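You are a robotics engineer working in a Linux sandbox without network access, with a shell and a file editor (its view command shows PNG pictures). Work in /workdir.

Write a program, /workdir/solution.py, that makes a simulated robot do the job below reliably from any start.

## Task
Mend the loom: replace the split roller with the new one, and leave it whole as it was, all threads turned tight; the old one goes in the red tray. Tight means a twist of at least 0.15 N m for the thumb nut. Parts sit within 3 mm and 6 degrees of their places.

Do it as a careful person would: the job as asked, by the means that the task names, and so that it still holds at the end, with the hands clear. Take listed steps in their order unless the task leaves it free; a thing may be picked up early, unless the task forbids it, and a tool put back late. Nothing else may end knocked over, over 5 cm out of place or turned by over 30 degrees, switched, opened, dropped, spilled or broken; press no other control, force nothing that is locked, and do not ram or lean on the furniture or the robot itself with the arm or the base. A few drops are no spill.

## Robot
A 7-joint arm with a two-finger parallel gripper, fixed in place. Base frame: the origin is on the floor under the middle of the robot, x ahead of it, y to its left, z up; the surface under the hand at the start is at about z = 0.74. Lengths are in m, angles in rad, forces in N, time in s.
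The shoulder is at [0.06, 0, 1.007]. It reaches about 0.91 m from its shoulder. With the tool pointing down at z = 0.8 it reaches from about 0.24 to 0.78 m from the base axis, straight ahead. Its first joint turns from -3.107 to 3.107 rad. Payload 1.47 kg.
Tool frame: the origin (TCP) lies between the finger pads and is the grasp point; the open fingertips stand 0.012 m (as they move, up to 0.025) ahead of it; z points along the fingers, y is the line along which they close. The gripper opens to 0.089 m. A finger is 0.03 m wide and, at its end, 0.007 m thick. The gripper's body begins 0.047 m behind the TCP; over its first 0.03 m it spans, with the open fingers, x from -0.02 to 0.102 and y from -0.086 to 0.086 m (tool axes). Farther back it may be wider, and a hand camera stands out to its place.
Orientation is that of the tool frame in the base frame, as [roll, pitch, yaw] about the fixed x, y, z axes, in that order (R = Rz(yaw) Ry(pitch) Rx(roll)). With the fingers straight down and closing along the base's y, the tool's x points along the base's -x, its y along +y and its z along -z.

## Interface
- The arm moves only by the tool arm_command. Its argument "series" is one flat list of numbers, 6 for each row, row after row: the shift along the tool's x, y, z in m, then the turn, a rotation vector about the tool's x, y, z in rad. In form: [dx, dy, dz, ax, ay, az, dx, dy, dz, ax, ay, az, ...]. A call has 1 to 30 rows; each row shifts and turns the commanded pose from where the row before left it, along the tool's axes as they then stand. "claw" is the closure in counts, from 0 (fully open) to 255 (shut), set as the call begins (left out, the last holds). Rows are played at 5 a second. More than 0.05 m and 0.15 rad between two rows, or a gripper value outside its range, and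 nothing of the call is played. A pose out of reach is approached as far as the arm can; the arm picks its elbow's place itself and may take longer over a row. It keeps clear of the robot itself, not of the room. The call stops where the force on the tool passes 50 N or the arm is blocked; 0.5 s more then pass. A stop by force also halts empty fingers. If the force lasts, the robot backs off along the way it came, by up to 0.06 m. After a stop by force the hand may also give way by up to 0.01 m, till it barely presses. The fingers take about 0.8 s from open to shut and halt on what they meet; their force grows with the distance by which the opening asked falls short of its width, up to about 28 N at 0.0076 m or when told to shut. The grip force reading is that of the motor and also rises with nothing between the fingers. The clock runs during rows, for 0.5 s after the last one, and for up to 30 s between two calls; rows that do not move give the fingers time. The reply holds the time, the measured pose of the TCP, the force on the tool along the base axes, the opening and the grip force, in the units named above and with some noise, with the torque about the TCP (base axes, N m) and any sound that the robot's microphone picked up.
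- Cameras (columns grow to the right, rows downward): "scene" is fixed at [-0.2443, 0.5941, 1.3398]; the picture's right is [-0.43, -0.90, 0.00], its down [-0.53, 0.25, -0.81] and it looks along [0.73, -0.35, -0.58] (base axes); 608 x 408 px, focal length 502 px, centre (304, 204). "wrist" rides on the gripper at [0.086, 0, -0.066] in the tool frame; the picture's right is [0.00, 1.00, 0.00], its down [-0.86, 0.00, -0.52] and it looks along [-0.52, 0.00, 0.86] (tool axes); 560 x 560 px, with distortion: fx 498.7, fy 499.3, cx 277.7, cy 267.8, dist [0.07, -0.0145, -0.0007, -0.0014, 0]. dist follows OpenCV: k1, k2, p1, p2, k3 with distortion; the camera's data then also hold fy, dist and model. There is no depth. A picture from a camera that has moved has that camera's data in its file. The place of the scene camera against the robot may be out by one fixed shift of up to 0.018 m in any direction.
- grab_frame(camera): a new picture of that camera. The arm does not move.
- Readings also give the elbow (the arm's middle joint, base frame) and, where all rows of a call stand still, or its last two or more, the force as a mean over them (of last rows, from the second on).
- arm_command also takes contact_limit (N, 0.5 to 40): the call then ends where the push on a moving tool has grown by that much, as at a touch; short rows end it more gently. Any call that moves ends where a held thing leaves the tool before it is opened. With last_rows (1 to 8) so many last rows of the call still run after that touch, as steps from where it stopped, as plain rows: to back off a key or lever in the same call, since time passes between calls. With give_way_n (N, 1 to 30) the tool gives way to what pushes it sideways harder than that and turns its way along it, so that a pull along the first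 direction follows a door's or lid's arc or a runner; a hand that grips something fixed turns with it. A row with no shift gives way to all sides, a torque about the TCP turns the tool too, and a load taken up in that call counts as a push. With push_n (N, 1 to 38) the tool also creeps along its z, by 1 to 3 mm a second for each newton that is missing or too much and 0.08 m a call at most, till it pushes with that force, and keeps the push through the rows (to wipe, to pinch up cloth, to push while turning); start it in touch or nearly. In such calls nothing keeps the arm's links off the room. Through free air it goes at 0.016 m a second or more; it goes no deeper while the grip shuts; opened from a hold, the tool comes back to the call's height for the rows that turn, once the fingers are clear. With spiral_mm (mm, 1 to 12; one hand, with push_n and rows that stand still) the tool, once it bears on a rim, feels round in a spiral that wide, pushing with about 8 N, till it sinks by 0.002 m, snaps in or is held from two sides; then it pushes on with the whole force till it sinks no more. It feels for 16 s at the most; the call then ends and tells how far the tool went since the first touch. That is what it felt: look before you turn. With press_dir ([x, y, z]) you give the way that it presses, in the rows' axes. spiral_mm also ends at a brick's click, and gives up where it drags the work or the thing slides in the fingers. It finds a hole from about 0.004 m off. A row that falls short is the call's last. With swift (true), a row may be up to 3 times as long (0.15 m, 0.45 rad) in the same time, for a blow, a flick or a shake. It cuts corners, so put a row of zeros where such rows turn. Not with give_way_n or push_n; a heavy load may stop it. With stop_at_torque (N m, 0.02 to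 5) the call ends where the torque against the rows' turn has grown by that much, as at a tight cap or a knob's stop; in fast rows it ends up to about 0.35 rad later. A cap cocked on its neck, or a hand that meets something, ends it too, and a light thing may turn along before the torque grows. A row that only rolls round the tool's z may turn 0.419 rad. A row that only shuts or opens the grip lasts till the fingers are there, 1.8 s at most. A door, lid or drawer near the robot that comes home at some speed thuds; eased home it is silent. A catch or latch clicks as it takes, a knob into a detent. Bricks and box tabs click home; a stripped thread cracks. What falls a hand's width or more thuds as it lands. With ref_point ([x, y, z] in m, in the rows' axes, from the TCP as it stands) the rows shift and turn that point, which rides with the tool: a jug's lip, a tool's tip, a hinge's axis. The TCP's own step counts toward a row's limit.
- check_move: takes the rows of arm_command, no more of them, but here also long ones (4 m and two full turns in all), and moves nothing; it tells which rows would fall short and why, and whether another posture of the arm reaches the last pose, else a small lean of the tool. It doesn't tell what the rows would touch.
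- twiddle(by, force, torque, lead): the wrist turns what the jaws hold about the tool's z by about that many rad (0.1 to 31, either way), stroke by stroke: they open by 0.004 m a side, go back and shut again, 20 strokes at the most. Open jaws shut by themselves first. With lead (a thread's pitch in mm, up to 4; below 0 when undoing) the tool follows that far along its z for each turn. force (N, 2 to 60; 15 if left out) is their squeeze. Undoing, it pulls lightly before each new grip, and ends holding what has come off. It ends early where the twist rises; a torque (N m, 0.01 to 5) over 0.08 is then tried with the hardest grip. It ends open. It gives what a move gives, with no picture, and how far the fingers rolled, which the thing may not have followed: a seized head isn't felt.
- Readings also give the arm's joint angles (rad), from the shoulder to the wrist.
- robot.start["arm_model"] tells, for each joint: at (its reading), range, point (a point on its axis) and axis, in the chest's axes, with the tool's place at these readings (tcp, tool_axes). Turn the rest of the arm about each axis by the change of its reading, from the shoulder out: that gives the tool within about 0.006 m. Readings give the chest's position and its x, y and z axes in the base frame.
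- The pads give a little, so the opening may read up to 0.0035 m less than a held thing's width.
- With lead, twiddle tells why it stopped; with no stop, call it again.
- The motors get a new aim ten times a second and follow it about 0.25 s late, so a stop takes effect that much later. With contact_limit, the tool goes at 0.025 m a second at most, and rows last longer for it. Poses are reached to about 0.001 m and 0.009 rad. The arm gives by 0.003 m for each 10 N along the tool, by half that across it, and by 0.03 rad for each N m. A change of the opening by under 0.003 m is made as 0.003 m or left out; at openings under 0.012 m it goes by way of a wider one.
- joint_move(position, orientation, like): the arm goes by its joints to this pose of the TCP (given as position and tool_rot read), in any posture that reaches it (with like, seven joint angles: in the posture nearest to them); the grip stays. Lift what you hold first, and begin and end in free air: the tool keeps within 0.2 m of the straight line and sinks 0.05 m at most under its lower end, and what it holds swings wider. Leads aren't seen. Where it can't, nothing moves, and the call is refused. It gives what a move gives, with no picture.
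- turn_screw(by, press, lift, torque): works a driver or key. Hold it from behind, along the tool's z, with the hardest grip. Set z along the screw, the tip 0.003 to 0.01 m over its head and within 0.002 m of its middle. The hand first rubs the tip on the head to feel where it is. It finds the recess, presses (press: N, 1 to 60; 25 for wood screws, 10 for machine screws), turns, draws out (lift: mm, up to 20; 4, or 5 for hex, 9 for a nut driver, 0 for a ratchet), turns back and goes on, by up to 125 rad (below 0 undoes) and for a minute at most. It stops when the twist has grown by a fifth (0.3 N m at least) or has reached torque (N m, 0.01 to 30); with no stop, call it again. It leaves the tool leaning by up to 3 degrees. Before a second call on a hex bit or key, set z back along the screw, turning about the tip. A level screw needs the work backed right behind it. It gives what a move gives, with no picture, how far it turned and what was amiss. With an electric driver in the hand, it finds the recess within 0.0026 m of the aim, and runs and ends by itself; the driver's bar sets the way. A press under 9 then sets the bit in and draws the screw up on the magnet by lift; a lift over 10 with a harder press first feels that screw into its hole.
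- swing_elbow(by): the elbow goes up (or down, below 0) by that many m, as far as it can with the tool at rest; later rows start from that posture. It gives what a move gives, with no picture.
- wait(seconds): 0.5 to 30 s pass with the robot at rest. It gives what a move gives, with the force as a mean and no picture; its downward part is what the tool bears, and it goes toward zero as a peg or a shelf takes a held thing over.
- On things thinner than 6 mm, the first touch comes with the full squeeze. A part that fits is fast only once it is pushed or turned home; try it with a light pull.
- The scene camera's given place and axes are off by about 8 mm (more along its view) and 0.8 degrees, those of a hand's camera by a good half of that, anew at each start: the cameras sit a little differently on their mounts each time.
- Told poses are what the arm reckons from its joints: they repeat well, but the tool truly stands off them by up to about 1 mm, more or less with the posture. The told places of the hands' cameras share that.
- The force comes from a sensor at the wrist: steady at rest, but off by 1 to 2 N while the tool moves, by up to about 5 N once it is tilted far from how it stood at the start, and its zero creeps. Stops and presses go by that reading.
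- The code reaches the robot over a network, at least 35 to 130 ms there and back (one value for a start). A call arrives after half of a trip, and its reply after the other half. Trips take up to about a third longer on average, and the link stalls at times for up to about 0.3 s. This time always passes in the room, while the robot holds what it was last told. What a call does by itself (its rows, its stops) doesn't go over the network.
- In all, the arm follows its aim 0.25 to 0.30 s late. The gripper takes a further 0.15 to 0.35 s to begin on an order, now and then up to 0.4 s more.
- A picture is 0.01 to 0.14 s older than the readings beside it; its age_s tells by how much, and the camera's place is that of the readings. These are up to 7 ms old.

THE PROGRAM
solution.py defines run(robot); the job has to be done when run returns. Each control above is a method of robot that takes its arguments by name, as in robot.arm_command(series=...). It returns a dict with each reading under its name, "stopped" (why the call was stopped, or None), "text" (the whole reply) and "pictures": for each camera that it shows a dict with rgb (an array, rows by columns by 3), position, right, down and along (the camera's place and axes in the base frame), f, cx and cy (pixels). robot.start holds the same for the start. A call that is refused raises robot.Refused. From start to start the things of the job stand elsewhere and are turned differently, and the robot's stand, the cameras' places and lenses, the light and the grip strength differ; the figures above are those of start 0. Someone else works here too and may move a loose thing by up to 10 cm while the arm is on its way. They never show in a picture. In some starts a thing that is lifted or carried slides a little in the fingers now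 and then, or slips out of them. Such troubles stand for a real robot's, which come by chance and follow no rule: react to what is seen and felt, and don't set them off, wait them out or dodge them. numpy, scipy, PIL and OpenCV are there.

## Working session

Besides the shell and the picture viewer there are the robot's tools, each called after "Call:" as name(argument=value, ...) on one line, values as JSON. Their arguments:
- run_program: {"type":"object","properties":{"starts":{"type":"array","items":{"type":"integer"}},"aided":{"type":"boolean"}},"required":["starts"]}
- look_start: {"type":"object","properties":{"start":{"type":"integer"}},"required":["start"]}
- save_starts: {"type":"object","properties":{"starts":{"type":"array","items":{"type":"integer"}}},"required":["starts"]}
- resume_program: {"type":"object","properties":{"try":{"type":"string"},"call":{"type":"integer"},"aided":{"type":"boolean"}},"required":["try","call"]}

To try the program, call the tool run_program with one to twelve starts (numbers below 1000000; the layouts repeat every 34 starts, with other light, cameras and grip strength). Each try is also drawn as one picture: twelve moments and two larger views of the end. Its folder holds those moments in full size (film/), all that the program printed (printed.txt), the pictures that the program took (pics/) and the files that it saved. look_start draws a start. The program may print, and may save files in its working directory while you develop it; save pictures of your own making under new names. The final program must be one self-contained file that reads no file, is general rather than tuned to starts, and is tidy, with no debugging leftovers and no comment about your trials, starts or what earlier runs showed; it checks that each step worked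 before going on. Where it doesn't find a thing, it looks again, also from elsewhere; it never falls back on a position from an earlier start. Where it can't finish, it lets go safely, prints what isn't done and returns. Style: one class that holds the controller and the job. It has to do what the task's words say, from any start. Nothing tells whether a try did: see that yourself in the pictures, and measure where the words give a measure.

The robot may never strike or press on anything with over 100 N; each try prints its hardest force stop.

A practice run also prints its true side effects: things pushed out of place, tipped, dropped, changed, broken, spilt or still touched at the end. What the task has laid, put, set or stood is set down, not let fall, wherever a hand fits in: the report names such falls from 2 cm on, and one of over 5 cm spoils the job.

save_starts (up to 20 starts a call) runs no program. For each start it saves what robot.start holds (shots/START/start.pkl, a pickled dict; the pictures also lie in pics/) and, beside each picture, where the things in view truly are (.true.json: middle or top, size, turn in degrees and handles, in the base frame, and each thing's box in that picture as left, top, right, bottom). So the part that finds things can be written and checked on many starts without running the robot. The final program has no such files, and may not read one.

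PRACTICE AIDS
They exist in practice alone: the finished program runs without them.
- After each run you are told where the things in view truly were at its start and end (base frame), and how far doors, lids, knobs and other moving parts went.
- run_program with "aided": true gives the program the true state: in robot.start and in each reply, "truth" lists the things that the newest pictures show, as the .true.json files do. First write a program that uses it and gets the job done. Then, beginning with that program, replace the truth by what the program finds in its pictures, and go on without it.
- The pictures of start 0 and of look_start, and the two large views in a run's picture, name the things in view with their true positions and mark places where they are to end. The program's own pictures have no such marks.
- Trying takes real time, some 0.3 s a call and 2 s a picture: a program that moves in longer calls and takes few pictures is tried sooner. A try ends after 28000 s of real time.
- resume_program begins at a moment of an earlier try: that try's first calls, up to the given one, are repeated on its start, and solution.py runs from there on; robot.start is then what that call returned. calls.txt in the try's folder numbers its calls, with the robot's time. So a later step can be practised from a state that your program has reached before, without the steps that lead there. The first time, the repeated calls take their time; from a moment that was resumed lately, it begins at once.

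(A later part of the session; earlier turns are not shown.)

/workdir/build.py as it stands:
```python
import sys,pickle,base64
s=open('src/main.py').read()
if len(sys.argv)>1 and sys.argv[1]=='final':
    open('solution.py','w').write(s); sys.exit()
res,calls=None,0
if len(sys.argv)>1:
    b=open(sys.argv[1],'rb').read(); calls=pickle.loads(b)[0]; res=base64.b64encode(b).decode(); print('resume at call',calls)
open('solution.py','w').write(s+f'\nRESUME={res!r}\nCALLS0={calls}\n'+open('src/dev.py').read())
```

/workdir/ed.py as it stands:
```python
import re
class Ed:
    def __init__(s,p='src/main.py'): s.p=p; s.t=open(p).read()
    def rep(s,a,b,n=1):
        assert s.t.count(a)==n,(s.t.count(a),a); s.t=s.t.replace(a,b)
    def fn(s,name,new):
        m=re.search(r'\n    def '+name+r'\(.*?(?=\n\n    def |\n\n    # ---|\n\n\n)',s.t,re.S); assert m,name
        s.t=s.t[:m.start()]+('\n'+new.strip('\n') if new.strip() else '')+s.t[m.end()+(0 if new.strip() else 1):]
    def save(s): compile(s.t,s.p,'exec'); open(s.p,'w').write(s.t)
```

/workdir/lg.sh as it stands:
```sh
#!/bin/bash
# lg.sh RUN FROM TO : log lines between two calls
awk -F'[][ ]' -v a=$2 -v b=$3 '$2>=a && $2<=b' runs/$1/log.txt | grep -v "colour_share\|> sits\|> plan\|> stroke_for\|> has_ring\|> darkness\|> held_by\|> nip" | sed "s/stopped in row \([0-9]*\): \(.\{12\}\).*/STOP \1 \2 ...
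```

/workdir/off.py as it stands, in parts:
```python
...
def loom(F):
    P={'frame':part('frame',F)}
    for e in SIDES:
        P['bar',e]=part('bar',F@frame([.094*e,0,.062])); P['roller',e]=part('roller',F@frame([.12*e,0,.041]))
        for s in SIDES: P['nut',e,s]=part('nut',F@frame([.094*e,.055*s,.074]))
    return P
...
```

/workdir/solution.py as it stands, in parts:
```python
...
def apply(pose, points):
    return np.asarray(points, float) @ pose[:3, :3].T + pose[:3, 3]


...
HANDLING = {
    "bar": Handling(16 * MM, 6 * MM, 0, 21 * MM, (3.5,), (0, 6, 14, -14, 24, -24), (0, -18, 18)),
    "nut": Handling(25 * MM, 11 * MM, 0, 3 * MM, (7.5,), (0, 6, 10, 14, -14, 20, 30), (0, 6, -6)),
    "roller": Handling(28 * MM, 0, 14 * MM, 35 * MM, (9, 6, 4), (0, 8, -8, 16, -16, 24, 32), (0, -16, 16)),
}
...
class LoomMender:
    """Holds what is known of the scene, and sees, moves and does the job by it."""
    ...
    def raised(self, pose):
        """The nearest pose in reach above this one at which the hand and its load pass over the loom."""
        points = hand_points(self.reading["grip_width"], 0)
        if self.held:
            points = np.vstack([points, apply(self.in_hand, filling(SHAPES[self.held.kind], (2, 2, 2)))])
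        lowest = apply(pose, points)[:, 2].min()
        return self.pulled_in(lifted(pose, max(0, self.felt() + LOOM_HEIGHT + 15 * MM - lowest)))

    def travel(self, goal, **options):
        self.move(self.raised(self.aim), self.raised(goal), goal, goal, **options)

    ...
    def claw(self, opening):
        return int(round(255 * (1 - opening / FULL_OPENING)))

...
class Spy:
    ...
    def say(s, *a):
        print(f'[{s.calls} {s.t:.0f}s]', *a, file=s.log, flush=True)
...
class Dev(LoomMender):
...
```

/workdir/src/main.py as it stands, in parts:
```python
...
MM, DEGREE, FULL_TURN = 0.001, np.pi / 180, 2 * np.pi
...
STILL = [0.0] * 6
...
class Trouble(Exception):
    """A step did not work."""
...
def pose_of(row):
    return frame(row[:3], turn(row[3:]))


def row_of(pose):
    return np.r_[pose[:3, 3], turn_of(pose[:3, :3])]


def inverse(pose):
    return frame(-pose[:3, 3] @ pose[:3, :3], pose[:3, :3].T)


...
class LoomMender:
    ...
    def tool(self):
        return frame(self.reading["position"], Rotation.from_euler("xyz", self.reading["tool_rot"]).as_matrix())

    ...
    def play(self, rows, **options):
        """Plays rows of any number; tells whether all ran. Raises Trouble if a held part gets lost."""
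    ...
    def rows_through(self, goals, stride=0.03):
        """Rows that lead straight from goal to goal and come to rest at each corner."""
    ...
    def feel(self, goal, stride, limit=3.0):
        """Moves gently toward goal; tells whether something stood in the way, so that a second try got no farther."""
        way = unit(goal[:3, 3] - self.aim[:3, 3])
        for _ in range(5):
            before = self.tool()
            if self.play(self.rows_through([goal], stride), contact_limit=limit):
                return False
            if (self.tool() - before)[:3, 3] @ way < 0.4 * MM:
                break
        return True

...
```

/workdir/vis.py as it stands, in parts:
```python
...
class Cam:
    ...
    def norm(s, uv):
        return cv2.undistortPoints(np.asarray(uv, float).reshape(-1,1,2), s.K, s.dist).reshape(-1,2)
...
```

```bash
cd /workdir && ./lg.sh 031_start112 305 362 190
```

```text
[305 557s] . 1 {'claw': 149} [520.6 385.2 859.2] F [-0.19, 0.37, 0.36] T -0.01 w 0.0374 q7 -1.555 
[306 558s] . 6 [520.3 385.5 918.9] F [-0.16, 0.26, 0.48] T -0.02 w 0.0374 q7 -1.576 
[307 558s] snap 60
[307 558s] fit [60] frame 8 0.57 moved [-0.5 -0.8 -0. 0. 0. 2.3] err [ 0. 0.1 -0.1]
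[307 558s] fit [60] nut 1 0.68 moved [-0.1 -0.1 -0.4 0.6 -0. 0. ] err [ 0.2 0.6 -1. ]
[307 558s] = sits True
[307 558s] STEP 9 fasten thumb nut
[307 558s] = stroke_for (0, 4.1887902047863905)
[307 558s] > lay_aside thumb nut
[307 558s] > pick thumb nut
[307 558s] plan 0.5 [ 0. 0. 28.3 0. 0. 0. ] 0.037000000000000005 spin 0.0 cpu 0.0
[307 558s] > take thumb nut
[308 565s] . 28 {'claw': 149} [390.4 247.3 839.8] F [0.28, 0.5, 0.03] T -0.02 w 0.0374 q7 1.424 
[309 565s] snap 61
[309 565s] fit [61] nut 1 0.66 moved [-0.1 0.2 -0. 0. 0. 0. ] err [ 0.5 0.3 -0.7]
[310 566s] . 2 [390.5 247.6 804.5] F [0.0, 0.6, 0.5] T -0.01 w 0.0374 q7 1.447 
[311 569s] . 9 {'cl': 3.0} [390.5 247.7 779.8] F [-0.2, 0.3, 0.4] T -0.02 w 0.0374 q7 1.468 
[312 570s] . 1 {'claw': 255} [390.4 247.7 779.7] F [-0.17, 0.33, 0.45] T -0.01 w 0.0241 q7 1.468 
[313 570s] snap 62
[313 570s] in hand vs aim [-0.6 -1.7 -0. -0. -0. -0. ] nut err [ 0.3 0.6 -0.7]
[314 571s] . 3 {'cl': 5} [390.3 247.5 787.1] F [-0.1, 0.2, -0.4] T -0.01 w 0.0241 q7 1.461 
[314 571s] > start_thread thumb nut
[314 571s] > insert
[315 578s] . 30 [439.4 306.1 885.3] F [0.2, 0.3, -0.4] T -0.02 w 0.0241 q7 -1.909 
[316 580s] . 5 [442.2 307.8 874.9] F [0.09, 0.53, -0.29] T -0.02 w 0.0241 q7 -2.035 
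[317 580s] snap 63
[317 580s] in hand vs aim [-0.1 -0.1 -0. -0. 0. -0. ] nut err [ 0.8 -0.2 -0.8]
[317 580s] fit [63] frame 8 0.51 moved [ 0.5 -0.3 -0. 0. 0. -1.6] err [ 0.2 -0.4 -0.1]
[318 581s] . 3 [441.4 307.1 867.7] F [0.13, 0.69, -0.32] T -0.01 w 0.0241 q7 -2.03 
[319 585s] . 20 {'cl': 3.0} [441.1 307.3 859.4] F [-0.1, 0.3, 0.5] T -0.01 w 0.0241 q7 -2.026 ['STOP 15 the force on
[320 586s] . 8 {'cl': 3.0} [441.1 307.3 859.4] F [0.0, 0.3, 0.6] T -0.01 w 0.0241 q7 -2.026 ['STOP 4 the force on
[321 589s] . 11 {'sat': 0.15} [442.3 304.5 858.8] F [-0.6, -4.6, 1.7] T 0.01 w 0.0241 q7 2.091 
[322 590s] . 9 {'cl': 3.0} [442.3 304.5 858.8] F [0.2, 0.4, -0.1] T -0.04 w 0.0241 q7 2.093 ['STOP 4 the force on
[323 591s] . 1 [442.3 304.5 858.8] F [0.0, 0.4, 0.1] T -0.04 w 0.0241 q7 2.091 
[323 591s] = held_by_thread True
[324 592s] . 1 {'claw': 149} [442.3 304.6 858.8] F [-0.03, 0.42, 0.14] T -0.01 w 0.0374 q7 2.091 
[325 596s] . 13 [442.4 304.8 871.1] F [0.0, 0.4, 0.3] T -0.03 w 0.0374 q7 -2.026 
[326 596s] snap 64
[326 596s] fit [64] frame 9 0.5 moved [ 0.3 -0.9 -0. 0. 0. -8.7] err [ 0.7 -0.3 -0.1]
[327 597s] . 2 [444.6 302.2 858.9] F [-0.1, 0.3, 0.2] T -0.01 w 0.0374 q7 -2.023 
[327 597s] LAG [-1.9 -2.8 0.3 3.8 -1.7 2.4]
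[328 598s] . 1 {'claw': 255} [444.3 304.6 859.3] F [-0.01, 2.05, 0.31] T -0.03 w 0.0255 q7 -2.021 
[328 598s] > tighten thumb nut
[329 602s] . 11 {'sat': 0.12} [444.3 303.9 858.5] F [-0.8, 2.7, 0.2] T -0.03 w 0.0255 q7 2.089 
[330 603s] . 1 {'claw': 149} [444.5 303.4 858.4] F [-0.52, 1.3, 0.29] T -0.02 w 0.0374 q7 2.084 
[331 606s] . 13 [444.7 303.2 870.8] F [-0.2, 0.4, 0.2] T -0.02 w 0.0374 q7 -2.042 
[332 606s] snap 65
[332 606s] fit [65] frame 9 0.49 moved [ 5.3 -1.6 -0. 0. 0. 1.4] err [ 0.3 -0.2 -0.1]
[333 607s] . 3 [445.5 297.4 859. ] F [-0.2, 0.3, 0.3] T -0.01 w 0.0374 q7 -2.04 
[333 607s] LAG [-1.3 -2. 0.1 5.5 1.7 3.9]
[334 609s] . 1 {'claw': 255} [445.6 299. 859.7] F [0.3, 2.07, 0.29] T -0.02 w 0.0255 q7 -2.04 
[335 612s] . 11 {'sat': 0.12} [446. 298.8 858.8] F [0.3, 3.1, 0.3] T -0.01 w 0.0255 q7 2.08 
[336 613s] . 1 {'claw': 149} [445.4 297.4 858.6] F [0.06, 1.55, -0.02] T -0.03 w 0.0366 q7 2.08 
[337 616s] . 13 [445.8 298. 870.4] F [-0.2, 0.4, 0.3] T -0.03 w 0.0366 q7 -2.058 
[338 616s] snap 66
[338 616s] fit [66] frame 9 0.51 moved [ 4.6 -1.8 -0. 0. 0. -0.2] err [ 0.2 -0.7 -0.1]
[339 618s] . 3 [447.5 293.4 859.5] F [-0.1, 0.3, 0.5] T -0.02 w 0.0366 q7 -2.049 
[339 618s] LAG [-1.2 -1.5 -0.3 3.8 -1.7 -0.1]
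[340 619s] . 1 {'claw': 255} [447.7 294.1 859.5] F [0.27, 1.83, 0.43] T -0.01 w 0.0241 q7 -2.049 
[341 622s] . 11 {'sat': 0.12} [447.1 295.3 858.7] F [0.4, 3.7, 0.5] T 0.01 w 0.0241 q7 2.056 
[342 623s] . 1 {'claw': 149} [446.9 293.3 858.9] F [0.15, 1.43, 0.11] T -0.01 w 0.0374 q7 2.063 
[343 626s] . 13 [447.2 293.6 870.3] F [-0.1, 0.5, 0.6] T -0.01 w 0.0374 q7 -2.054 
[344 626s] snap 67
[344 626s] fit [67] frame 9 0.49 moved [ 4.2 -1.9 -0. 0. 0. -5. ] err [ 0.8 -0. -0.1]
[345 628s] . 3 [449.1 289.4 859.5] F [0.0, 0.5, 0.5] T -0.02 w 0.0374 q7 -2.051 
[345 628s] LAG [-1.6 -1.1 -0.3 10.5 0. -1.4]
[346 629s] . 1 {'claw': 255} [448.6 291. 859.9] F [0.35, 1.44, 0.54] T -0.02 w 0.0255 q7 -2.047 
[347 632s] . 11 {'sat': 0.12} [447.9 291.2 858.9] F [-1.7, 4.4, 0.7] T 0.01 w 0.0255 q7 2.059 
[348 634s] . 1 {'claw': 149} [447.9 291.2 858.9] F [-0.43, 0.79, 0.52] T -0.01 w 0.0366 q7 2.065 
[349 637s] . 13 [447.9 289.6 871. ] F [-0.2, 0.6, 0.2] T -0.01 w 0.0366 q7 -2.07 
[350 637s] snap 68
[350 637s] fit [68] frame 9 0.5 moved [ 2.4 -1.3 -0. 0. 0. -2.1] err [ 0.5 -0.6 -0.1]
[351 638s] . 2 [448.3 289.8 859.3] F [-0.2, 0.6, 0.6] T -0.02 w 0.0366 q7 -2.054 
[351 638s] LAG [-0.8 -1. -0.1 3. -2.5 -3.1]
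[352 640s] . 1 {'claw': 255} [448.2 289.6 859.3] F [-0.43, 0.23, 0.68] T -0.03 w 0.0255 q7 -2.046 
[353 643s] . 11 {'sat': 0.12} [448.1 289.7 858.2] F [-0.4, 0.7, 0.5] T -0.04 w 0.0255 q7 2.056 
[354 644s] . 1 {'claw': 149} [448.2 289.7 858.3] F [-0.17, 0.52, 0.48] T -0.02 w 0.0366 q7 2.056 
[355 647s] . 13 [448.3 289.9 870.5] F [-0.3, 0.6, 0.4] T -0.02 w 0.0366 q7 -2.07 
[356 647s] snap 69
[356 647s] fit [69] frame 9 0.5 moved [-0. 0.4 -0. 0. 0. 1.4] err [ 0.8 -0.3 -0.2]
[357 648s] . 2 [448.4 290.5 859.5] F [-0.1, 0.8, 0.6] T -0.02 w 0.0366 q7 -2.065 
[358 650s] . 1 {'claw': 255} [448. 289.9 859.4] F [-0.74, -0.18, 0.9] T -0.03 w 0.0241 q7 -2.065 
[359 653s] . 11 {'sat': 0.12} [448.2 289.4 858.6] F [0.6, -1.8, 0.4] T 0.01 w 0.0241 q7 2.044 
[360 654s] . 1 {'claw': 149} [447.8 290.4 858.7] F [0.07, -0.18, 0.33] T -0.01 w 0.0374 q7 2.047 
[361 657s] . 13 [448.5 290. 870.7] F [0.0, 0.8, 0.2] T -0.02 w 0.0374 q7 -2.087 
[362 657s] snap 70
[362 657s] fit [70] frame 9 0.51 moved [ 0.1 -0.2 -0. 0. 0. 0.8] err [ 0.8 -0.6 -0.2]
```

```bash
cd /workdir && ./lg.sh 031_start123 205 226 200
```

```text
[205 395s] . 6 [537.2 211.2 845.6] F [0.26, -0.1, -0.32] T 0.04 w 0.0445 q7 -0.239 
[206 395s] snap 41
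[206 395s] fit [41] roller 1 0.63 moved [ 1.1 -0.7 0.5 6.1 0. -1.8] err [-0. 0.3 -0. ]
[206 395s] > examine tray
[207 398s] . 12 {'claw': 0} [500.8 194. 940.9] F [0.07, -0.17, -0.64] T 0.07 w 0.0887 q7 -0.195 
[208 398s] snap 42
[208 398s] recognise [42] tray ('at', array([536.7, 211.7, 751.5]), 'tilt', 0.0, 'err', array([-0.3, -0.3, -0.5])) cpu 2.6
[208 398s] = examine True
[209 398s] snap 43
[209 398s] fit [43] roller 1 0.71 moved [-0.2 -0.2 0.2 -0.7 -0. -0.1] err [-0.3 0.3 0.1]
[209 398s] STEP 6 put_in new roller
[210 398s] swing_elbow None [500.8 194.1 940.8] Q[ 0.1 -0.2 0.4 2.6 0.3 0.2 -0.2] 3.7999999999999545 time_s: 401.9 | position: [0.5008, 0.1941, 0.9408] | tool_rot: [-3.14, -0.546, 0.417] | wrist_force
[210 398s] > pick new roller
[210 398s] plan 0.0 [ 0. 0. 15.7 0. 0. 0. ] 0.044 spin 0.0 cpu 0.2
[210 398s] > take new roller
[211 408s] . 25 {'claw': 129} [ 93.8 535.2 841.4] F [0.55, 0.02, -0.67] T 0.02 w 0.0439 q7 -0.806 
[212 408s] snap 44
[212 408s] fit [44] roller 1 0.68 moved [ 0.1 0.6 0.9 6.6 -0. -0.1] err [-0.8 -0.1 0.6]
[213 409s] . 2 [ 92.6 534.6 807. ] F [0.1, -0.4, -0.6] T 0.03 w 0.0439 q7 -0.768 
[214 411s] . 9 {'cl': 3.0} [ 93. 535.3 782.6] F [0.4, -0.3, -0.1] T 0.01 w 0.0439 q7 -0.742 
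[215 413s] . 1 {'claw': 255} [ 93. 535.2 782.6] F [0.49, -0.33, -0.28] T 0.01 w 0.0 q7 -0.742 
[215 413s] ! take the fingers did not close on the new roller
[215 413s] ! pick the fingers did not close on the new roller
[215 413s] > stand_clear
[215 413s] > let_go
[216 414s] . 1 {'claw': 129} [ 92.9 535.2 782.6] F [0.44, -0.32, -0.3] T 0.02 w 0.0435 q7 -0.742 
[217 416s] . 6 [ 94. 535.4 842.2] F [0.68, -0.31, -0.41] T 0.01 w 0.0435 q7 -0.794 
[218 416s] swing_elbow None [ 93.7 535.3 842.4] Q[ 1.1 0.4 0.5 1.9 -0.2 0.8 -1. ] 1.1999999999999886 time_s: 417.2 | position: [0.0937, 0.5353, 0.8424] | tool_rot: [-3.141, -0.007, 2.644] | wrist_forc
[219 418s] . 2 [ 93.3 534.9 881.9] F [0.9, -0.5, -0.5] T 0.01 w 0.0435 q7 -1.002 
[220 418s] swing_elbow None [ 93.4 535. 881.6] Q[ 1. 0.3 0.5 1.9 -0.2 0.9 -1. ] 0.9000000000000341 time_s: 419.1 | position: [0.0934, 0.535, 0.8816] | tool_rot: [-3.141, -0.007, 2.644] | wrist_force: 
[220 418s] > relocate new roller
[221 423s] . 18 {'claw': 0} [428.6 326.6 917.2] F [0.84, -0.31, -0.57] T 0.04 w 0.0887 q7 0.002 
[222 423s] snap 45
[222 423s] fit [45] frame 5 0.53 moved [ 0.2 0.1 0. 0. 0. -1.8] err [-0.7 -0.8 0. ]
[222 423s] fit [45] roller 1 0.17 moved [ 0.4 1.8 0.1 -9.2 0. 1.3] err [-108.9 116.9 22.7]
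[222 423s] = sits False
[222 423s] > find new roller
[223 427s] . 15 {'claw': 0} [ 92.2 496.1 1010.4] F [0.9, -0.1, -0.8] T 0.09 w 0.0887 q7 -0.192 
[224 427s] snap 46
[224 427s] recognise [46] new roller ('at', array([154. , 488. , 767.6]), 'tilt', 0.4, 'err', array([-1. , -1. , 1.6])) cpu 8.0
[224 427s] > examine new roller
[225 440s] . 19 {'claw': 0} [206.1 478. 932.7] F [0.59, -0.16, -0.55] T 0.01 w 0.0887 q7 1.515 
[226 440s] snap 47
```

```bash
cd /workdir && for r in runs/031_start11[4-8] runs/031_start12[01] runs/030_start10[2-6]; do grep -B1 -A3 LAG $r/log.txt | grep -E "LAG|  \. " | sed 's/  */ /g; s/contact_limit/cl/' | cut -c1-130; echo; done | head -90
```

```text
[359 755s] . 16 {'claw': 137} [480.1 338.6 841.1] F [0.92, 0.68, 0.31] T 0.01 w 0.0412 q7 0.229 
[359 755s] LAG [ 0.3 1.3 -0.1 -0.5 -0.5 -5. ]
[361 756s] . 2 [484.9 342.4 806.8] F [0.6, 0.0, 0.7] T 0.02 w 0.0412 q7 0.244 

[313 579s] . 23 {'claw': 149} [495.7 209.8 840.2] F [0.38, 0.36, -0.68] T 0.0 w 0.0372 q7 1.189 
[313 579s] LAG [ 1.3 0.3 -0.1 1.3 -0. -8.7]
[315 580s] . 2 [495.8 209.7 804.8] F [0.3, 0.3, -0.4] T 0.0 w 0.0372 q7 1.176 
[315 580s] LAG [ 1.4 0.3 0.3 0.3 0. -8.7]
[316 582s] . 9 {'cl': 3.0} [495.4 210. 779.9] F [0.1, 0.1, -0.4] T 0.0 w 0.0372 q7 1.166 
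[317 584s] . 1 {'claw': 255} [495.4 210. 780. ] F [0.14, 0.01, -0.33] T 0.01 w 0.0255 q7 1.166 

[412 723s] . 15 {'claw': 0} [572.9 197.1 942.3] F [-0.28, -0.57, -0.49] T -0.02 w 0.0888 q7 -0.028 
[412 723s] LAG [ 1.4 -0. 0.3 0.4 0. -1.3]

[129 337s] . 7 {'claw': 149} [554.2 420.2 918.3] F [0.56, 0.14, -0.26] T 0.0 w 0.0372 q7 1.983 
[129 337s] LAG [ 1. 0.4 1.7 -5.5 -3.3 0.5]
[131 339s] . 2 [553.8 421.7 884.3] F [0.4, -0.1, 0.2] T 0.01 w 0.0372 q7 1.981 

[158 314s] . 2 [446.1 311.7 865.5] F [-0.4, -0.4, 0.9] T 0.02 w 0.032 q7 -0.173 
[158 314s] LAG [ 1.5 -0.1 0.4 -0.4 -4.1 -5.6]
[159 316s] . 9 {'cl': 3.0} [445.5 311.6 840.5] F [-0.1, -0.4, 0.9] T 0.03 w 0.032 q7 -0.185 
[160 317s] . 1 {'claw': 255} [445.4 311.3 840.8] F [-0.09, -0.18, 0.66] T 0.03 w 0.0159 q7 -0.187 
[161 320s] . 8 {'cl': 5} [445.8 311.5 870.4] F [-0.1, -0.1, 0.3] T 0.02 w 0.0159 q7 -0.168 

[415 725s] . 15 {'claw': 0} [608.1 300.7 941.4] F [0.51, 0.11, 0.02] T -0.01 w 0.0887 q7 -0.075 
[415 725s] LAG [ 1.7 -0.5 0.6 7.1 -1.7 -6.8]

[437 750s] . 15 {'claw': 0} [608.2 166.9 941.7] F [-0.47, -1.23, 0.78] T 0.06 w 0.0887 q7 -0.412 Q[ 1.4 0.2 -1.1 2.2 0.5 0.3 -0.4]
[437 750s] LAG [ 1.2 -0.6 0.4 4. 0. -7.5]


[423 759s] . 15 {'claw': 0} [642.6 199. 940.2] F [0.48, -0.22, 0.22] T 0.04 w 0.0883 q7 -0.094 
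[423 759s] LAG [ 1.6 -0.1 0.9 1.8 0. -5.2]
```

```bash
cd /workdir && cat > tidy3.py <<'E'
from ed import Ed
e=Ed()
e.fn('move','''
    def lag(self):
        return row_of(inverse(self.aim) @ self.tool())

    def move(self, *goals, stride=0.03, **options):
        """Goes through free air. The usual small miss there slowly corrects the reckoning, a lasting large one at once."""
        if not self.play(self.rows_through(goals, stride), **options):
            raise Trouble(f"the arm did not arrive: {self.reading['stopped'] or 'out of reach'}")
        if np.linalg.norm(self.lag()[:3]) > 2 * MM:
            self.play([STILL])
        if np.linalg.norm(self.lag()[:3]) > 2 * MM:
            self.aim = self.tool()
            self.play(self.rows_through(goals[-1:]))
        self.aim = self.aim @ pose_of(self.lag() / 6)
''')
e.rep('''            lag = row_of(inverse(self.aim) @ self.tool())
            if self.reading["stopped"]''','''            lag = self.lag()
            if self.reading["stopped"]''')
e.rep('"""Goes through free air. The usual small miss there slowly corrects the reckoning, a lasting large one at once."""','"""Goes through free air. A small miss there corrects the reckoning slowly, a lasting large one at once."""')
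e.save()
E
python tidy3.py && cat mkres.py && python mkres.py runs/031_start112/state9.pkl "stop=9"
```

```text
import sys,pickle,os
import numpy as np
calls,count,st=pickle.load(open(sys.argv[1],'rb'))
stop=None
exec(sys.argv[2] if len(sys.argv)>2 else '')
st['stop_after']=stop
pickle.dump((calls,count,st),open('res.pkl','wb'))
os.system('python build.py res.pkl')
resume at call 307
```

Call:
resume_program(try="031_start112", call=307, aided=true)

```text
start 112: the program ran to its end; ended at 692 s after 83 calls; force stops 0; side effects: none; picture: runs/032_start112/film.png
truly, at the start (base frame, m): roller middle [0.328, 0.499, 0.793], turned 45.0 degrees; spring bar middle [0.347, 0.48, 0.823], turned -45.0 degrees; roller middle [0.299, 0.614, 0.766], turned 23.0 degrees; spring bar middle [0.48, 0.347, 0.823], turned -45.0 degrees; thumb nut middle [0.308, 0.441, 0.834], turned -45.0 degrees; thumb nut middle [0.386, 0.519, 0.834], turned -45.0 degrees; thumb nut middle [0.441, 0.308, 0.834], turned -45.0 degrees; thumb nut middle [0.519, 0.386, 0.834], turned -45.0 degrees; split roller middle [0.498, 0.329, 0.793], turned 45.0 degrees; scrap tray top [0.608, 0.212, 0.756], turned -45.0 degrees; loom frame middle [0.414, 0.414, 0.793], turned -45.0 degrees
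truly, at the end (base frame, m): roller middle [0.332, 0.497, 0.793], turned 45.0 degrees; spring bar middle [0.35, 0.478, 0.823], turned -45.0 degrees; roller middle [0.501, 0.326, 0.793], turned -135.0 degrees; spring bar middle [0.483, 0.344, 0.823], turned -45.0 degrees; thumb nut middle [0.311, 0.439, 0.834], turned -45.0 degrees; thumb nut middle [0.389, 0.517, 0.834], turned -45.0 degrees; thumb nut middle [0.444, 0.306, 0.834], turned -69.0 degrees; thumb nut middle [0.522, 0.384, 0.834], turned -63.0 degrees; split roller middle [0.609, 0.212, 0.77], turned 45.0 degrees; scrap tray top [0.608, 0.212, 0.756], turned -45.0 degrees; loom frame middle [0.416, 0.411, 0.793], turned -45.0 degrees; green project board middle [0.403, 0.375, 0.748], turned -45.0 degrees; red tray middle [0.608, 0.212, 0.763], turned -45.0 degrees; leaflet middle [0.662, 0.557, 0.873], turned -44.0 degrees
The loom is mended.
```

```bash
cd /workdir && ./lg.sh 032_start112 313 345 170
```

```text
[313 570s] snap 2
[313 570s] in hand vs aim [-0.6 -1.9 -0. 0. 0. -0. ] nut err [ 0. 0.3 -0.9]
[314 571s] . 3 {'cl': 5} [389.8 247.5 787.7] F [0.0, 0.5, -0.3] T -0.01 w 0.0241 q7 1.48 
[314 571s] > start_thread thumb nut
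[314 571s] > insert
[315 578s] . 30 [439.1 305.8 885.6] F [0.0, 0.4, -0.2] T -0.02 w 0.0241 q7 -1.913 
[316 579s] . 5 [441. 308. 875.9] F [0.0, 0.52, -0.47] T 0.0 w 0.0241 q7 -2.037 
[317 579s] snap 3
[317 579s] in hand vs aim [-0.1 -0.1 -0. -0. 0. 0. ] nut err [ 0.6 -0.5 -1.1]
[317 579s] fit [3] frame 8 0.51 moved [ 0.2 0.1 -0. 0. 0. -1.8] err [ 0.2 0. -0.1]
[318 581s] . 3 [441.6 308.2 868.6] F [0.08, 0.68, -0.24] T -0.02 w 0.0241 q7 -2.032 
[319 584s] . 21 {'cl': 3.0} [441.1 308.1 859.8] F [-0.4, -0.2, 1.0] T -0.03 w 0.0241 q7 -2.026 ['STOP 15 the force on
[320 586s] . 8 {'cl': 3.0} [441.1 308.1 859.8] F [0.4, 0.5, 0.8] T -0.02 w 0.0241 q7 -2.026 ['STOP 5 the force on
[321 589s] . 11 {'sat': 0.15} [441.9 304.7 859.2] F [-0.9, -4.2, 2.4] T -0.01 w 0.0241 q7 2.086 
[322 590s] . 9 {'cl': 3.0} [441.8 304.7 859.2] F [0.4, 0.7, 0.3] T -0.02 w 0.0241 q7 2.087 ['STOP 5 the force on
[323 591s] . 1 [441.8 304.7 859.2] F [0.2, 0.5, 0.3] T -0.04 w 0.0241 q7 2.087 
[323 591s] = held_by_thread True
[324 592s] . 1 {'claw': 149} [441.8 304.7 859.2] F [0.11, 0.48, 0.46] T -0.01 w 0.0374 q7 2.086 
[325 595s] . 13 [441.8 304.4 871.2] F [-0.2, 0.3, 0.4] T -0.02 w 0.0374 q7 -2.039 
[326 595s] snap 4
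[326 595s] fit [4] frame 9 0.52 moved [ 0.2 -1. -0. 0. 0. -10. ] err [ 0.7 0.2 -0.1]
[327 597s] . 3 [444.1 303.1 859.3] F [-0.2, 0.3, 0.3] T -0.02 w 0.0374 q7 -2.025 
[328 598s] . 1 [444.1 303. 859.4] F [0.01, 0.4, 0.29] T -0.02 w 0.0374 q7 -2.025 
[329 599s] . 1 [443.6 306.8 859.4] F [-0.1, 0.5, 0.4] T -0.02 w 0.0374 q7 -2.026 
[330 600s] . 1 {'claw': 255} [443.4 306.3 859.3] F [-0.51, -0.47, 0.56] T -0.02 w 0.0255 q7 -2.026 
[330 600s] > tighten thumb nut
[331 603s] . 11 {'sat': 0.12} [443.4 308.9 858.6] F [-1.1, 3.8, 0.2] T 0.0 w 0.0255 q7 2.072 
[332 604s] . 1 {'claw': 149} [443.3 306.8 858.8] F [-0.1, 1.84, -0.5] T -0.01 w 0.0363 q7 2.075 
[333 607s] . 13 [443.5 306.8 870.8] F [-0.2, 0.5, 0.3] T -0.02 w 0.0363 q7 -2.032 
[334 607s] snap 5
[334 607s] fit [5] frame 9 0.53 moved [ 0.4 1.3 -0. 0. 0. 9.8] err [ 0.8 -0.2 -0.1]
[335 608s] . 2 [443.6 306.6 858.6] F [-0.3, 0.3, 0.2] T -0.02 w 0.0363 q7 -2.023 
[336 610s] . 1 {'claw': 255} [443.7 306.8 858.8] F [-0.02, 0.72, 0.36] T -0.02 w 0.0255 q7 -2.023 
[337 613s] . 11 {'sat': 0.12} [443.2 307.5 858.2] F [-1.9, 3.1, 0.5] T 0.02 w 0.0255 q7 2.068 
[338 614s] . 1 {'claw': 149} [443.8 306.6 858. ] F [-0.66, 1.45, 0.33] T -0.02 w 0.0363 q7 2.072 
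[339 617s] . 13 [443.6 306.6 870.2] F [0.1, 0.2, 0.3] T -0.03 w 0.0363 q7 -2.051 
[340 617s] snap 6
[340 617s] fit [6] frame 9 0.52 moved [ 0.3 -0.1 -0. 0. 0. -2.7] err [ 1. -0.5 -0.1]
[341 618s] . 2 [443.2 306.4 858.7] F [-0.1, 0.5, 0.6] T -0.01 w 0.0363 q7 -2.047 
[342 620s] . 1 {'claw': 255} [443.3 306.8 859.1] F [0.21, 0.86, 0.6] T 0.0 w 0.0241 q7 -2.049 
[343 622s] . 11 {'sat': 0.12} [443.2 306.8 858.3] F [-1.6, 3.2, 0.2] T 0.01 w 0.0241 q7 2.051 
[344 624s] . 1 {'claw': 149} [443.6 306.2 858.2] F [-0.46, 1.28, 0.2] T 0.0 w 0.0374 q7 2.049 
[345 627s] . 13 [443.6 306.6 870.2] F [-0.3, 0.5, 0.5] T -0.01 w 0.0374 q7 -2.051 
```

```bash
cd /workdir && cat drops.py; grep -h "Trying again\|Stopped" runs/0{2[4-9],3}*/printed.txt | sort | uniq -c | sort -rn; ls runs | sed 's/_.*//' | sort | uniq -c | tr '\n' ' '
```

```text
import sys,re,glob,pickle
from viz import *
ims=[]
for run in sorted(sum([glob.glob('runs/'+a) for a in sys.argv[1:]],[])):
    L=open(run+'/log.txt').read().split('\n')
    for i,l in enumerate(L):
        if 'held thing left' in l or ('slipped' in l and ' ! ' in l and not any('held thing left' in x or 'slipped' in x for x in L[i-3:i])):
            if '] F' not in l: l=[x for x in L[:i] if '] F' in x][-1]
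            name=next(re.search(r'the (.*) slipped',x)[1] for x in L[i:i+6] if 'slipped' in x)
            snaps=[int(x.split()[-1]) for x in L[i:] if ' snap ' in x]
            r=run.split('/')[1]; m,v=load(r,snaps[0]); part=[p for p in m.parts if p.lost and p.name==name][0]
            known=[p.pose[:3,3] for p in m.parts if p is not part and p.pose is not None and p.kind==part.kind]
            for n in snaps[:6]:
                m2,v=load(r,n)
                T=[t for t in v.truth if 'centre' in t and t['name'].split()[-1]==name.split()[-1] and all(np.linalg.norm(np.array(t['centre'])-k)>0.014 for k in known)]
                if T: break
            t=T[0] if T else None
            print(r,l.split(']')[0],name,re.search(r'\. (\d+)',l)[1],re.findall(r'row \d+',l),'hand',(M.apply(M.inverse(m.loom.pose),np.array(re.search(r'\[([-\d. ]+)\] F',l)[1].split(),float)/1000)*1000).round(),'->',t and ((M.apply(M.inverse(m.loom.pose),t['centre'])*1000).round(),t['yaw']+45,t.get('tilt')))
            if t:
                c=m2.project(v,np.array(t['centre'])).astype(int).clip(110,450); ims.append(v.raw[c[1]-110:c[1]+110,c[0]-110:c[0]+110,::-1])
if ims: sheet(ims,6,'o.png')
     19 Trying again: the fingers met something on their way to the thumb nut.
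     15 Trying again: the thumb nut slipped out of the fingers.
      2 Trying again: the thumb nut has slid in the fingers.
      2 Trying again: the spring bar slipped out of the fingers.
      2 Trying again: the spring bar has slid in the fingers.
      2 Trying again: the fingers did not close on the thumb nut.
      2 Stopped: the fingers met something on their way to the thumb nut. Not done: take off the far thumb nut; take off the spring bar; lay the split roller in the tray; put in the new roller; put back the spring bar; screw on the far thumb nut; screw on the near thumb nut; tighten a thumb nut at the other end; tighten a thumb nut at the other end; check the result.
      1 Trying again: the new roller does not go into its place.
      1 Trying again: the fingers did not close on the new roller.
      1 003       1 004       1 005       1 006       1 007       1 008       1 009       1 010       1 011       6 012       8 013       1 014      10 015       1 016       1 017       1 018       1 019       6 020       8 021       1 022       8 023       1 024       8 025       1 026       1 027       1 028       9 029      10 030      12 031       1 032 
```

```bash
cd /workdir && timeout 500 python drops.py '02[0-9]_*' '03[01]_*' 2>&1 | cut -c1-200; grep -h "slipped" runs/0[01]*/printed.txt | sort | uniq -c
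```

```text
020_start12 [165 311s spring bar 11 ['row 8'] hand [  0.   0. 124.] -> (array([10., -0., 26.]), 0.0, 0)
020_start12 [264 742s split roller 14 ['row 6'] hand [184.  -0. 135.] -> (array([120.,  -1.,  40.]), 89.0, 27)
021_start1 [190 368s split roller 15 ['row 9'] hand [270.  -6. 133.] -> (array([175.,  -6.,  14.]), 101.0, 88)
021_start12 [223 424s spring bar 12 ['row 5'] hand [  3.   1. 133.] -> (array([ 2., -2., 26.]), 1.0, 0)
021_start12 [460 918s thumb nut 30 ['row 7'] hand [  77. -155.  133.] -> (array([  68., -159.,    7.]), 15.0, 0)
021_start2 [367 730s thumb nut 15 ['row 5'] hand [ 160. -135.  132.] -> (array([ 156., -132.,   10.]), -75.0, 0)
021_start30 [238 465s thumb nut 30 ['row 4'] hand [ 138. -136.  129.] -> (array([ 138., -132.,    9.]), 43.0, 0)
021_start30 [278 542s thumb nut 30 ['row 4'] hand [ 138. -136.  123.] -> (array([ 140., -140.,    9.]), 57.0, 0)
Traceback (most recent call last):
  File "/workdir/drops.py", line 5, in <module>
    L=open(run+'/log.txt').read().split('\n')
      ~~~~^^^^^^^^^^^^^^^^
FileNotFoundError: [Errno 2] No such file or directory: 'runs/022_start0/log.txt'
      1 Trying again: the new roller slipped out of the fingers.
      4 Trying again: the spring bar slipped out of the fingers.
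      6 Trying again: the thumb nut slipped out of the fingers.
```

```bash
cd /workdir && cat > src/inject.py <<'E'

# fault injection (development only): open the fingers part-way through a carry
_rng = None
_left = {'new roller': 1, 'spring bar': 2, 'split roller': 1}
def _travel(s, goal, **options):
    global _rng
    if _rng is None: _rng = np.random.default_rng(int(s.robot.start['pictures']['wrist']['rgb'].sum()) % 100000)
    if s.held and _left.get(s.held.name, 0) and (s.held.name != 'spring bar' or _left['spring bar'] == 2 or s.new.seat is not None):
        _left[s.held.name] -= 1
        rows = s.rows_through([s.raised(s.aim), s.raised(goal)])
        k = int(_rng.integers(min(3, len(rows)), len(rows) + 1))
        s.play(rows[:k]); s.robot.say(' ! inject', s.held.name, 'at', apply(inverse(s.loom.pose), s.held.pose[:3, 3]) * 1000)
        s.play([STILL], claw=s.claw(HANDLING[s.held.kind].width + 8 * MM)); s.play([STILL], claw=255)
    return LoomMender.travel(s, goal, **options)
Dev.travel = _travel
E
python build.py && cat src/inject.py >> solution.py && python -c "import ast;ast.parse(open('solution.py').read())"
```

```text
(no output)
```

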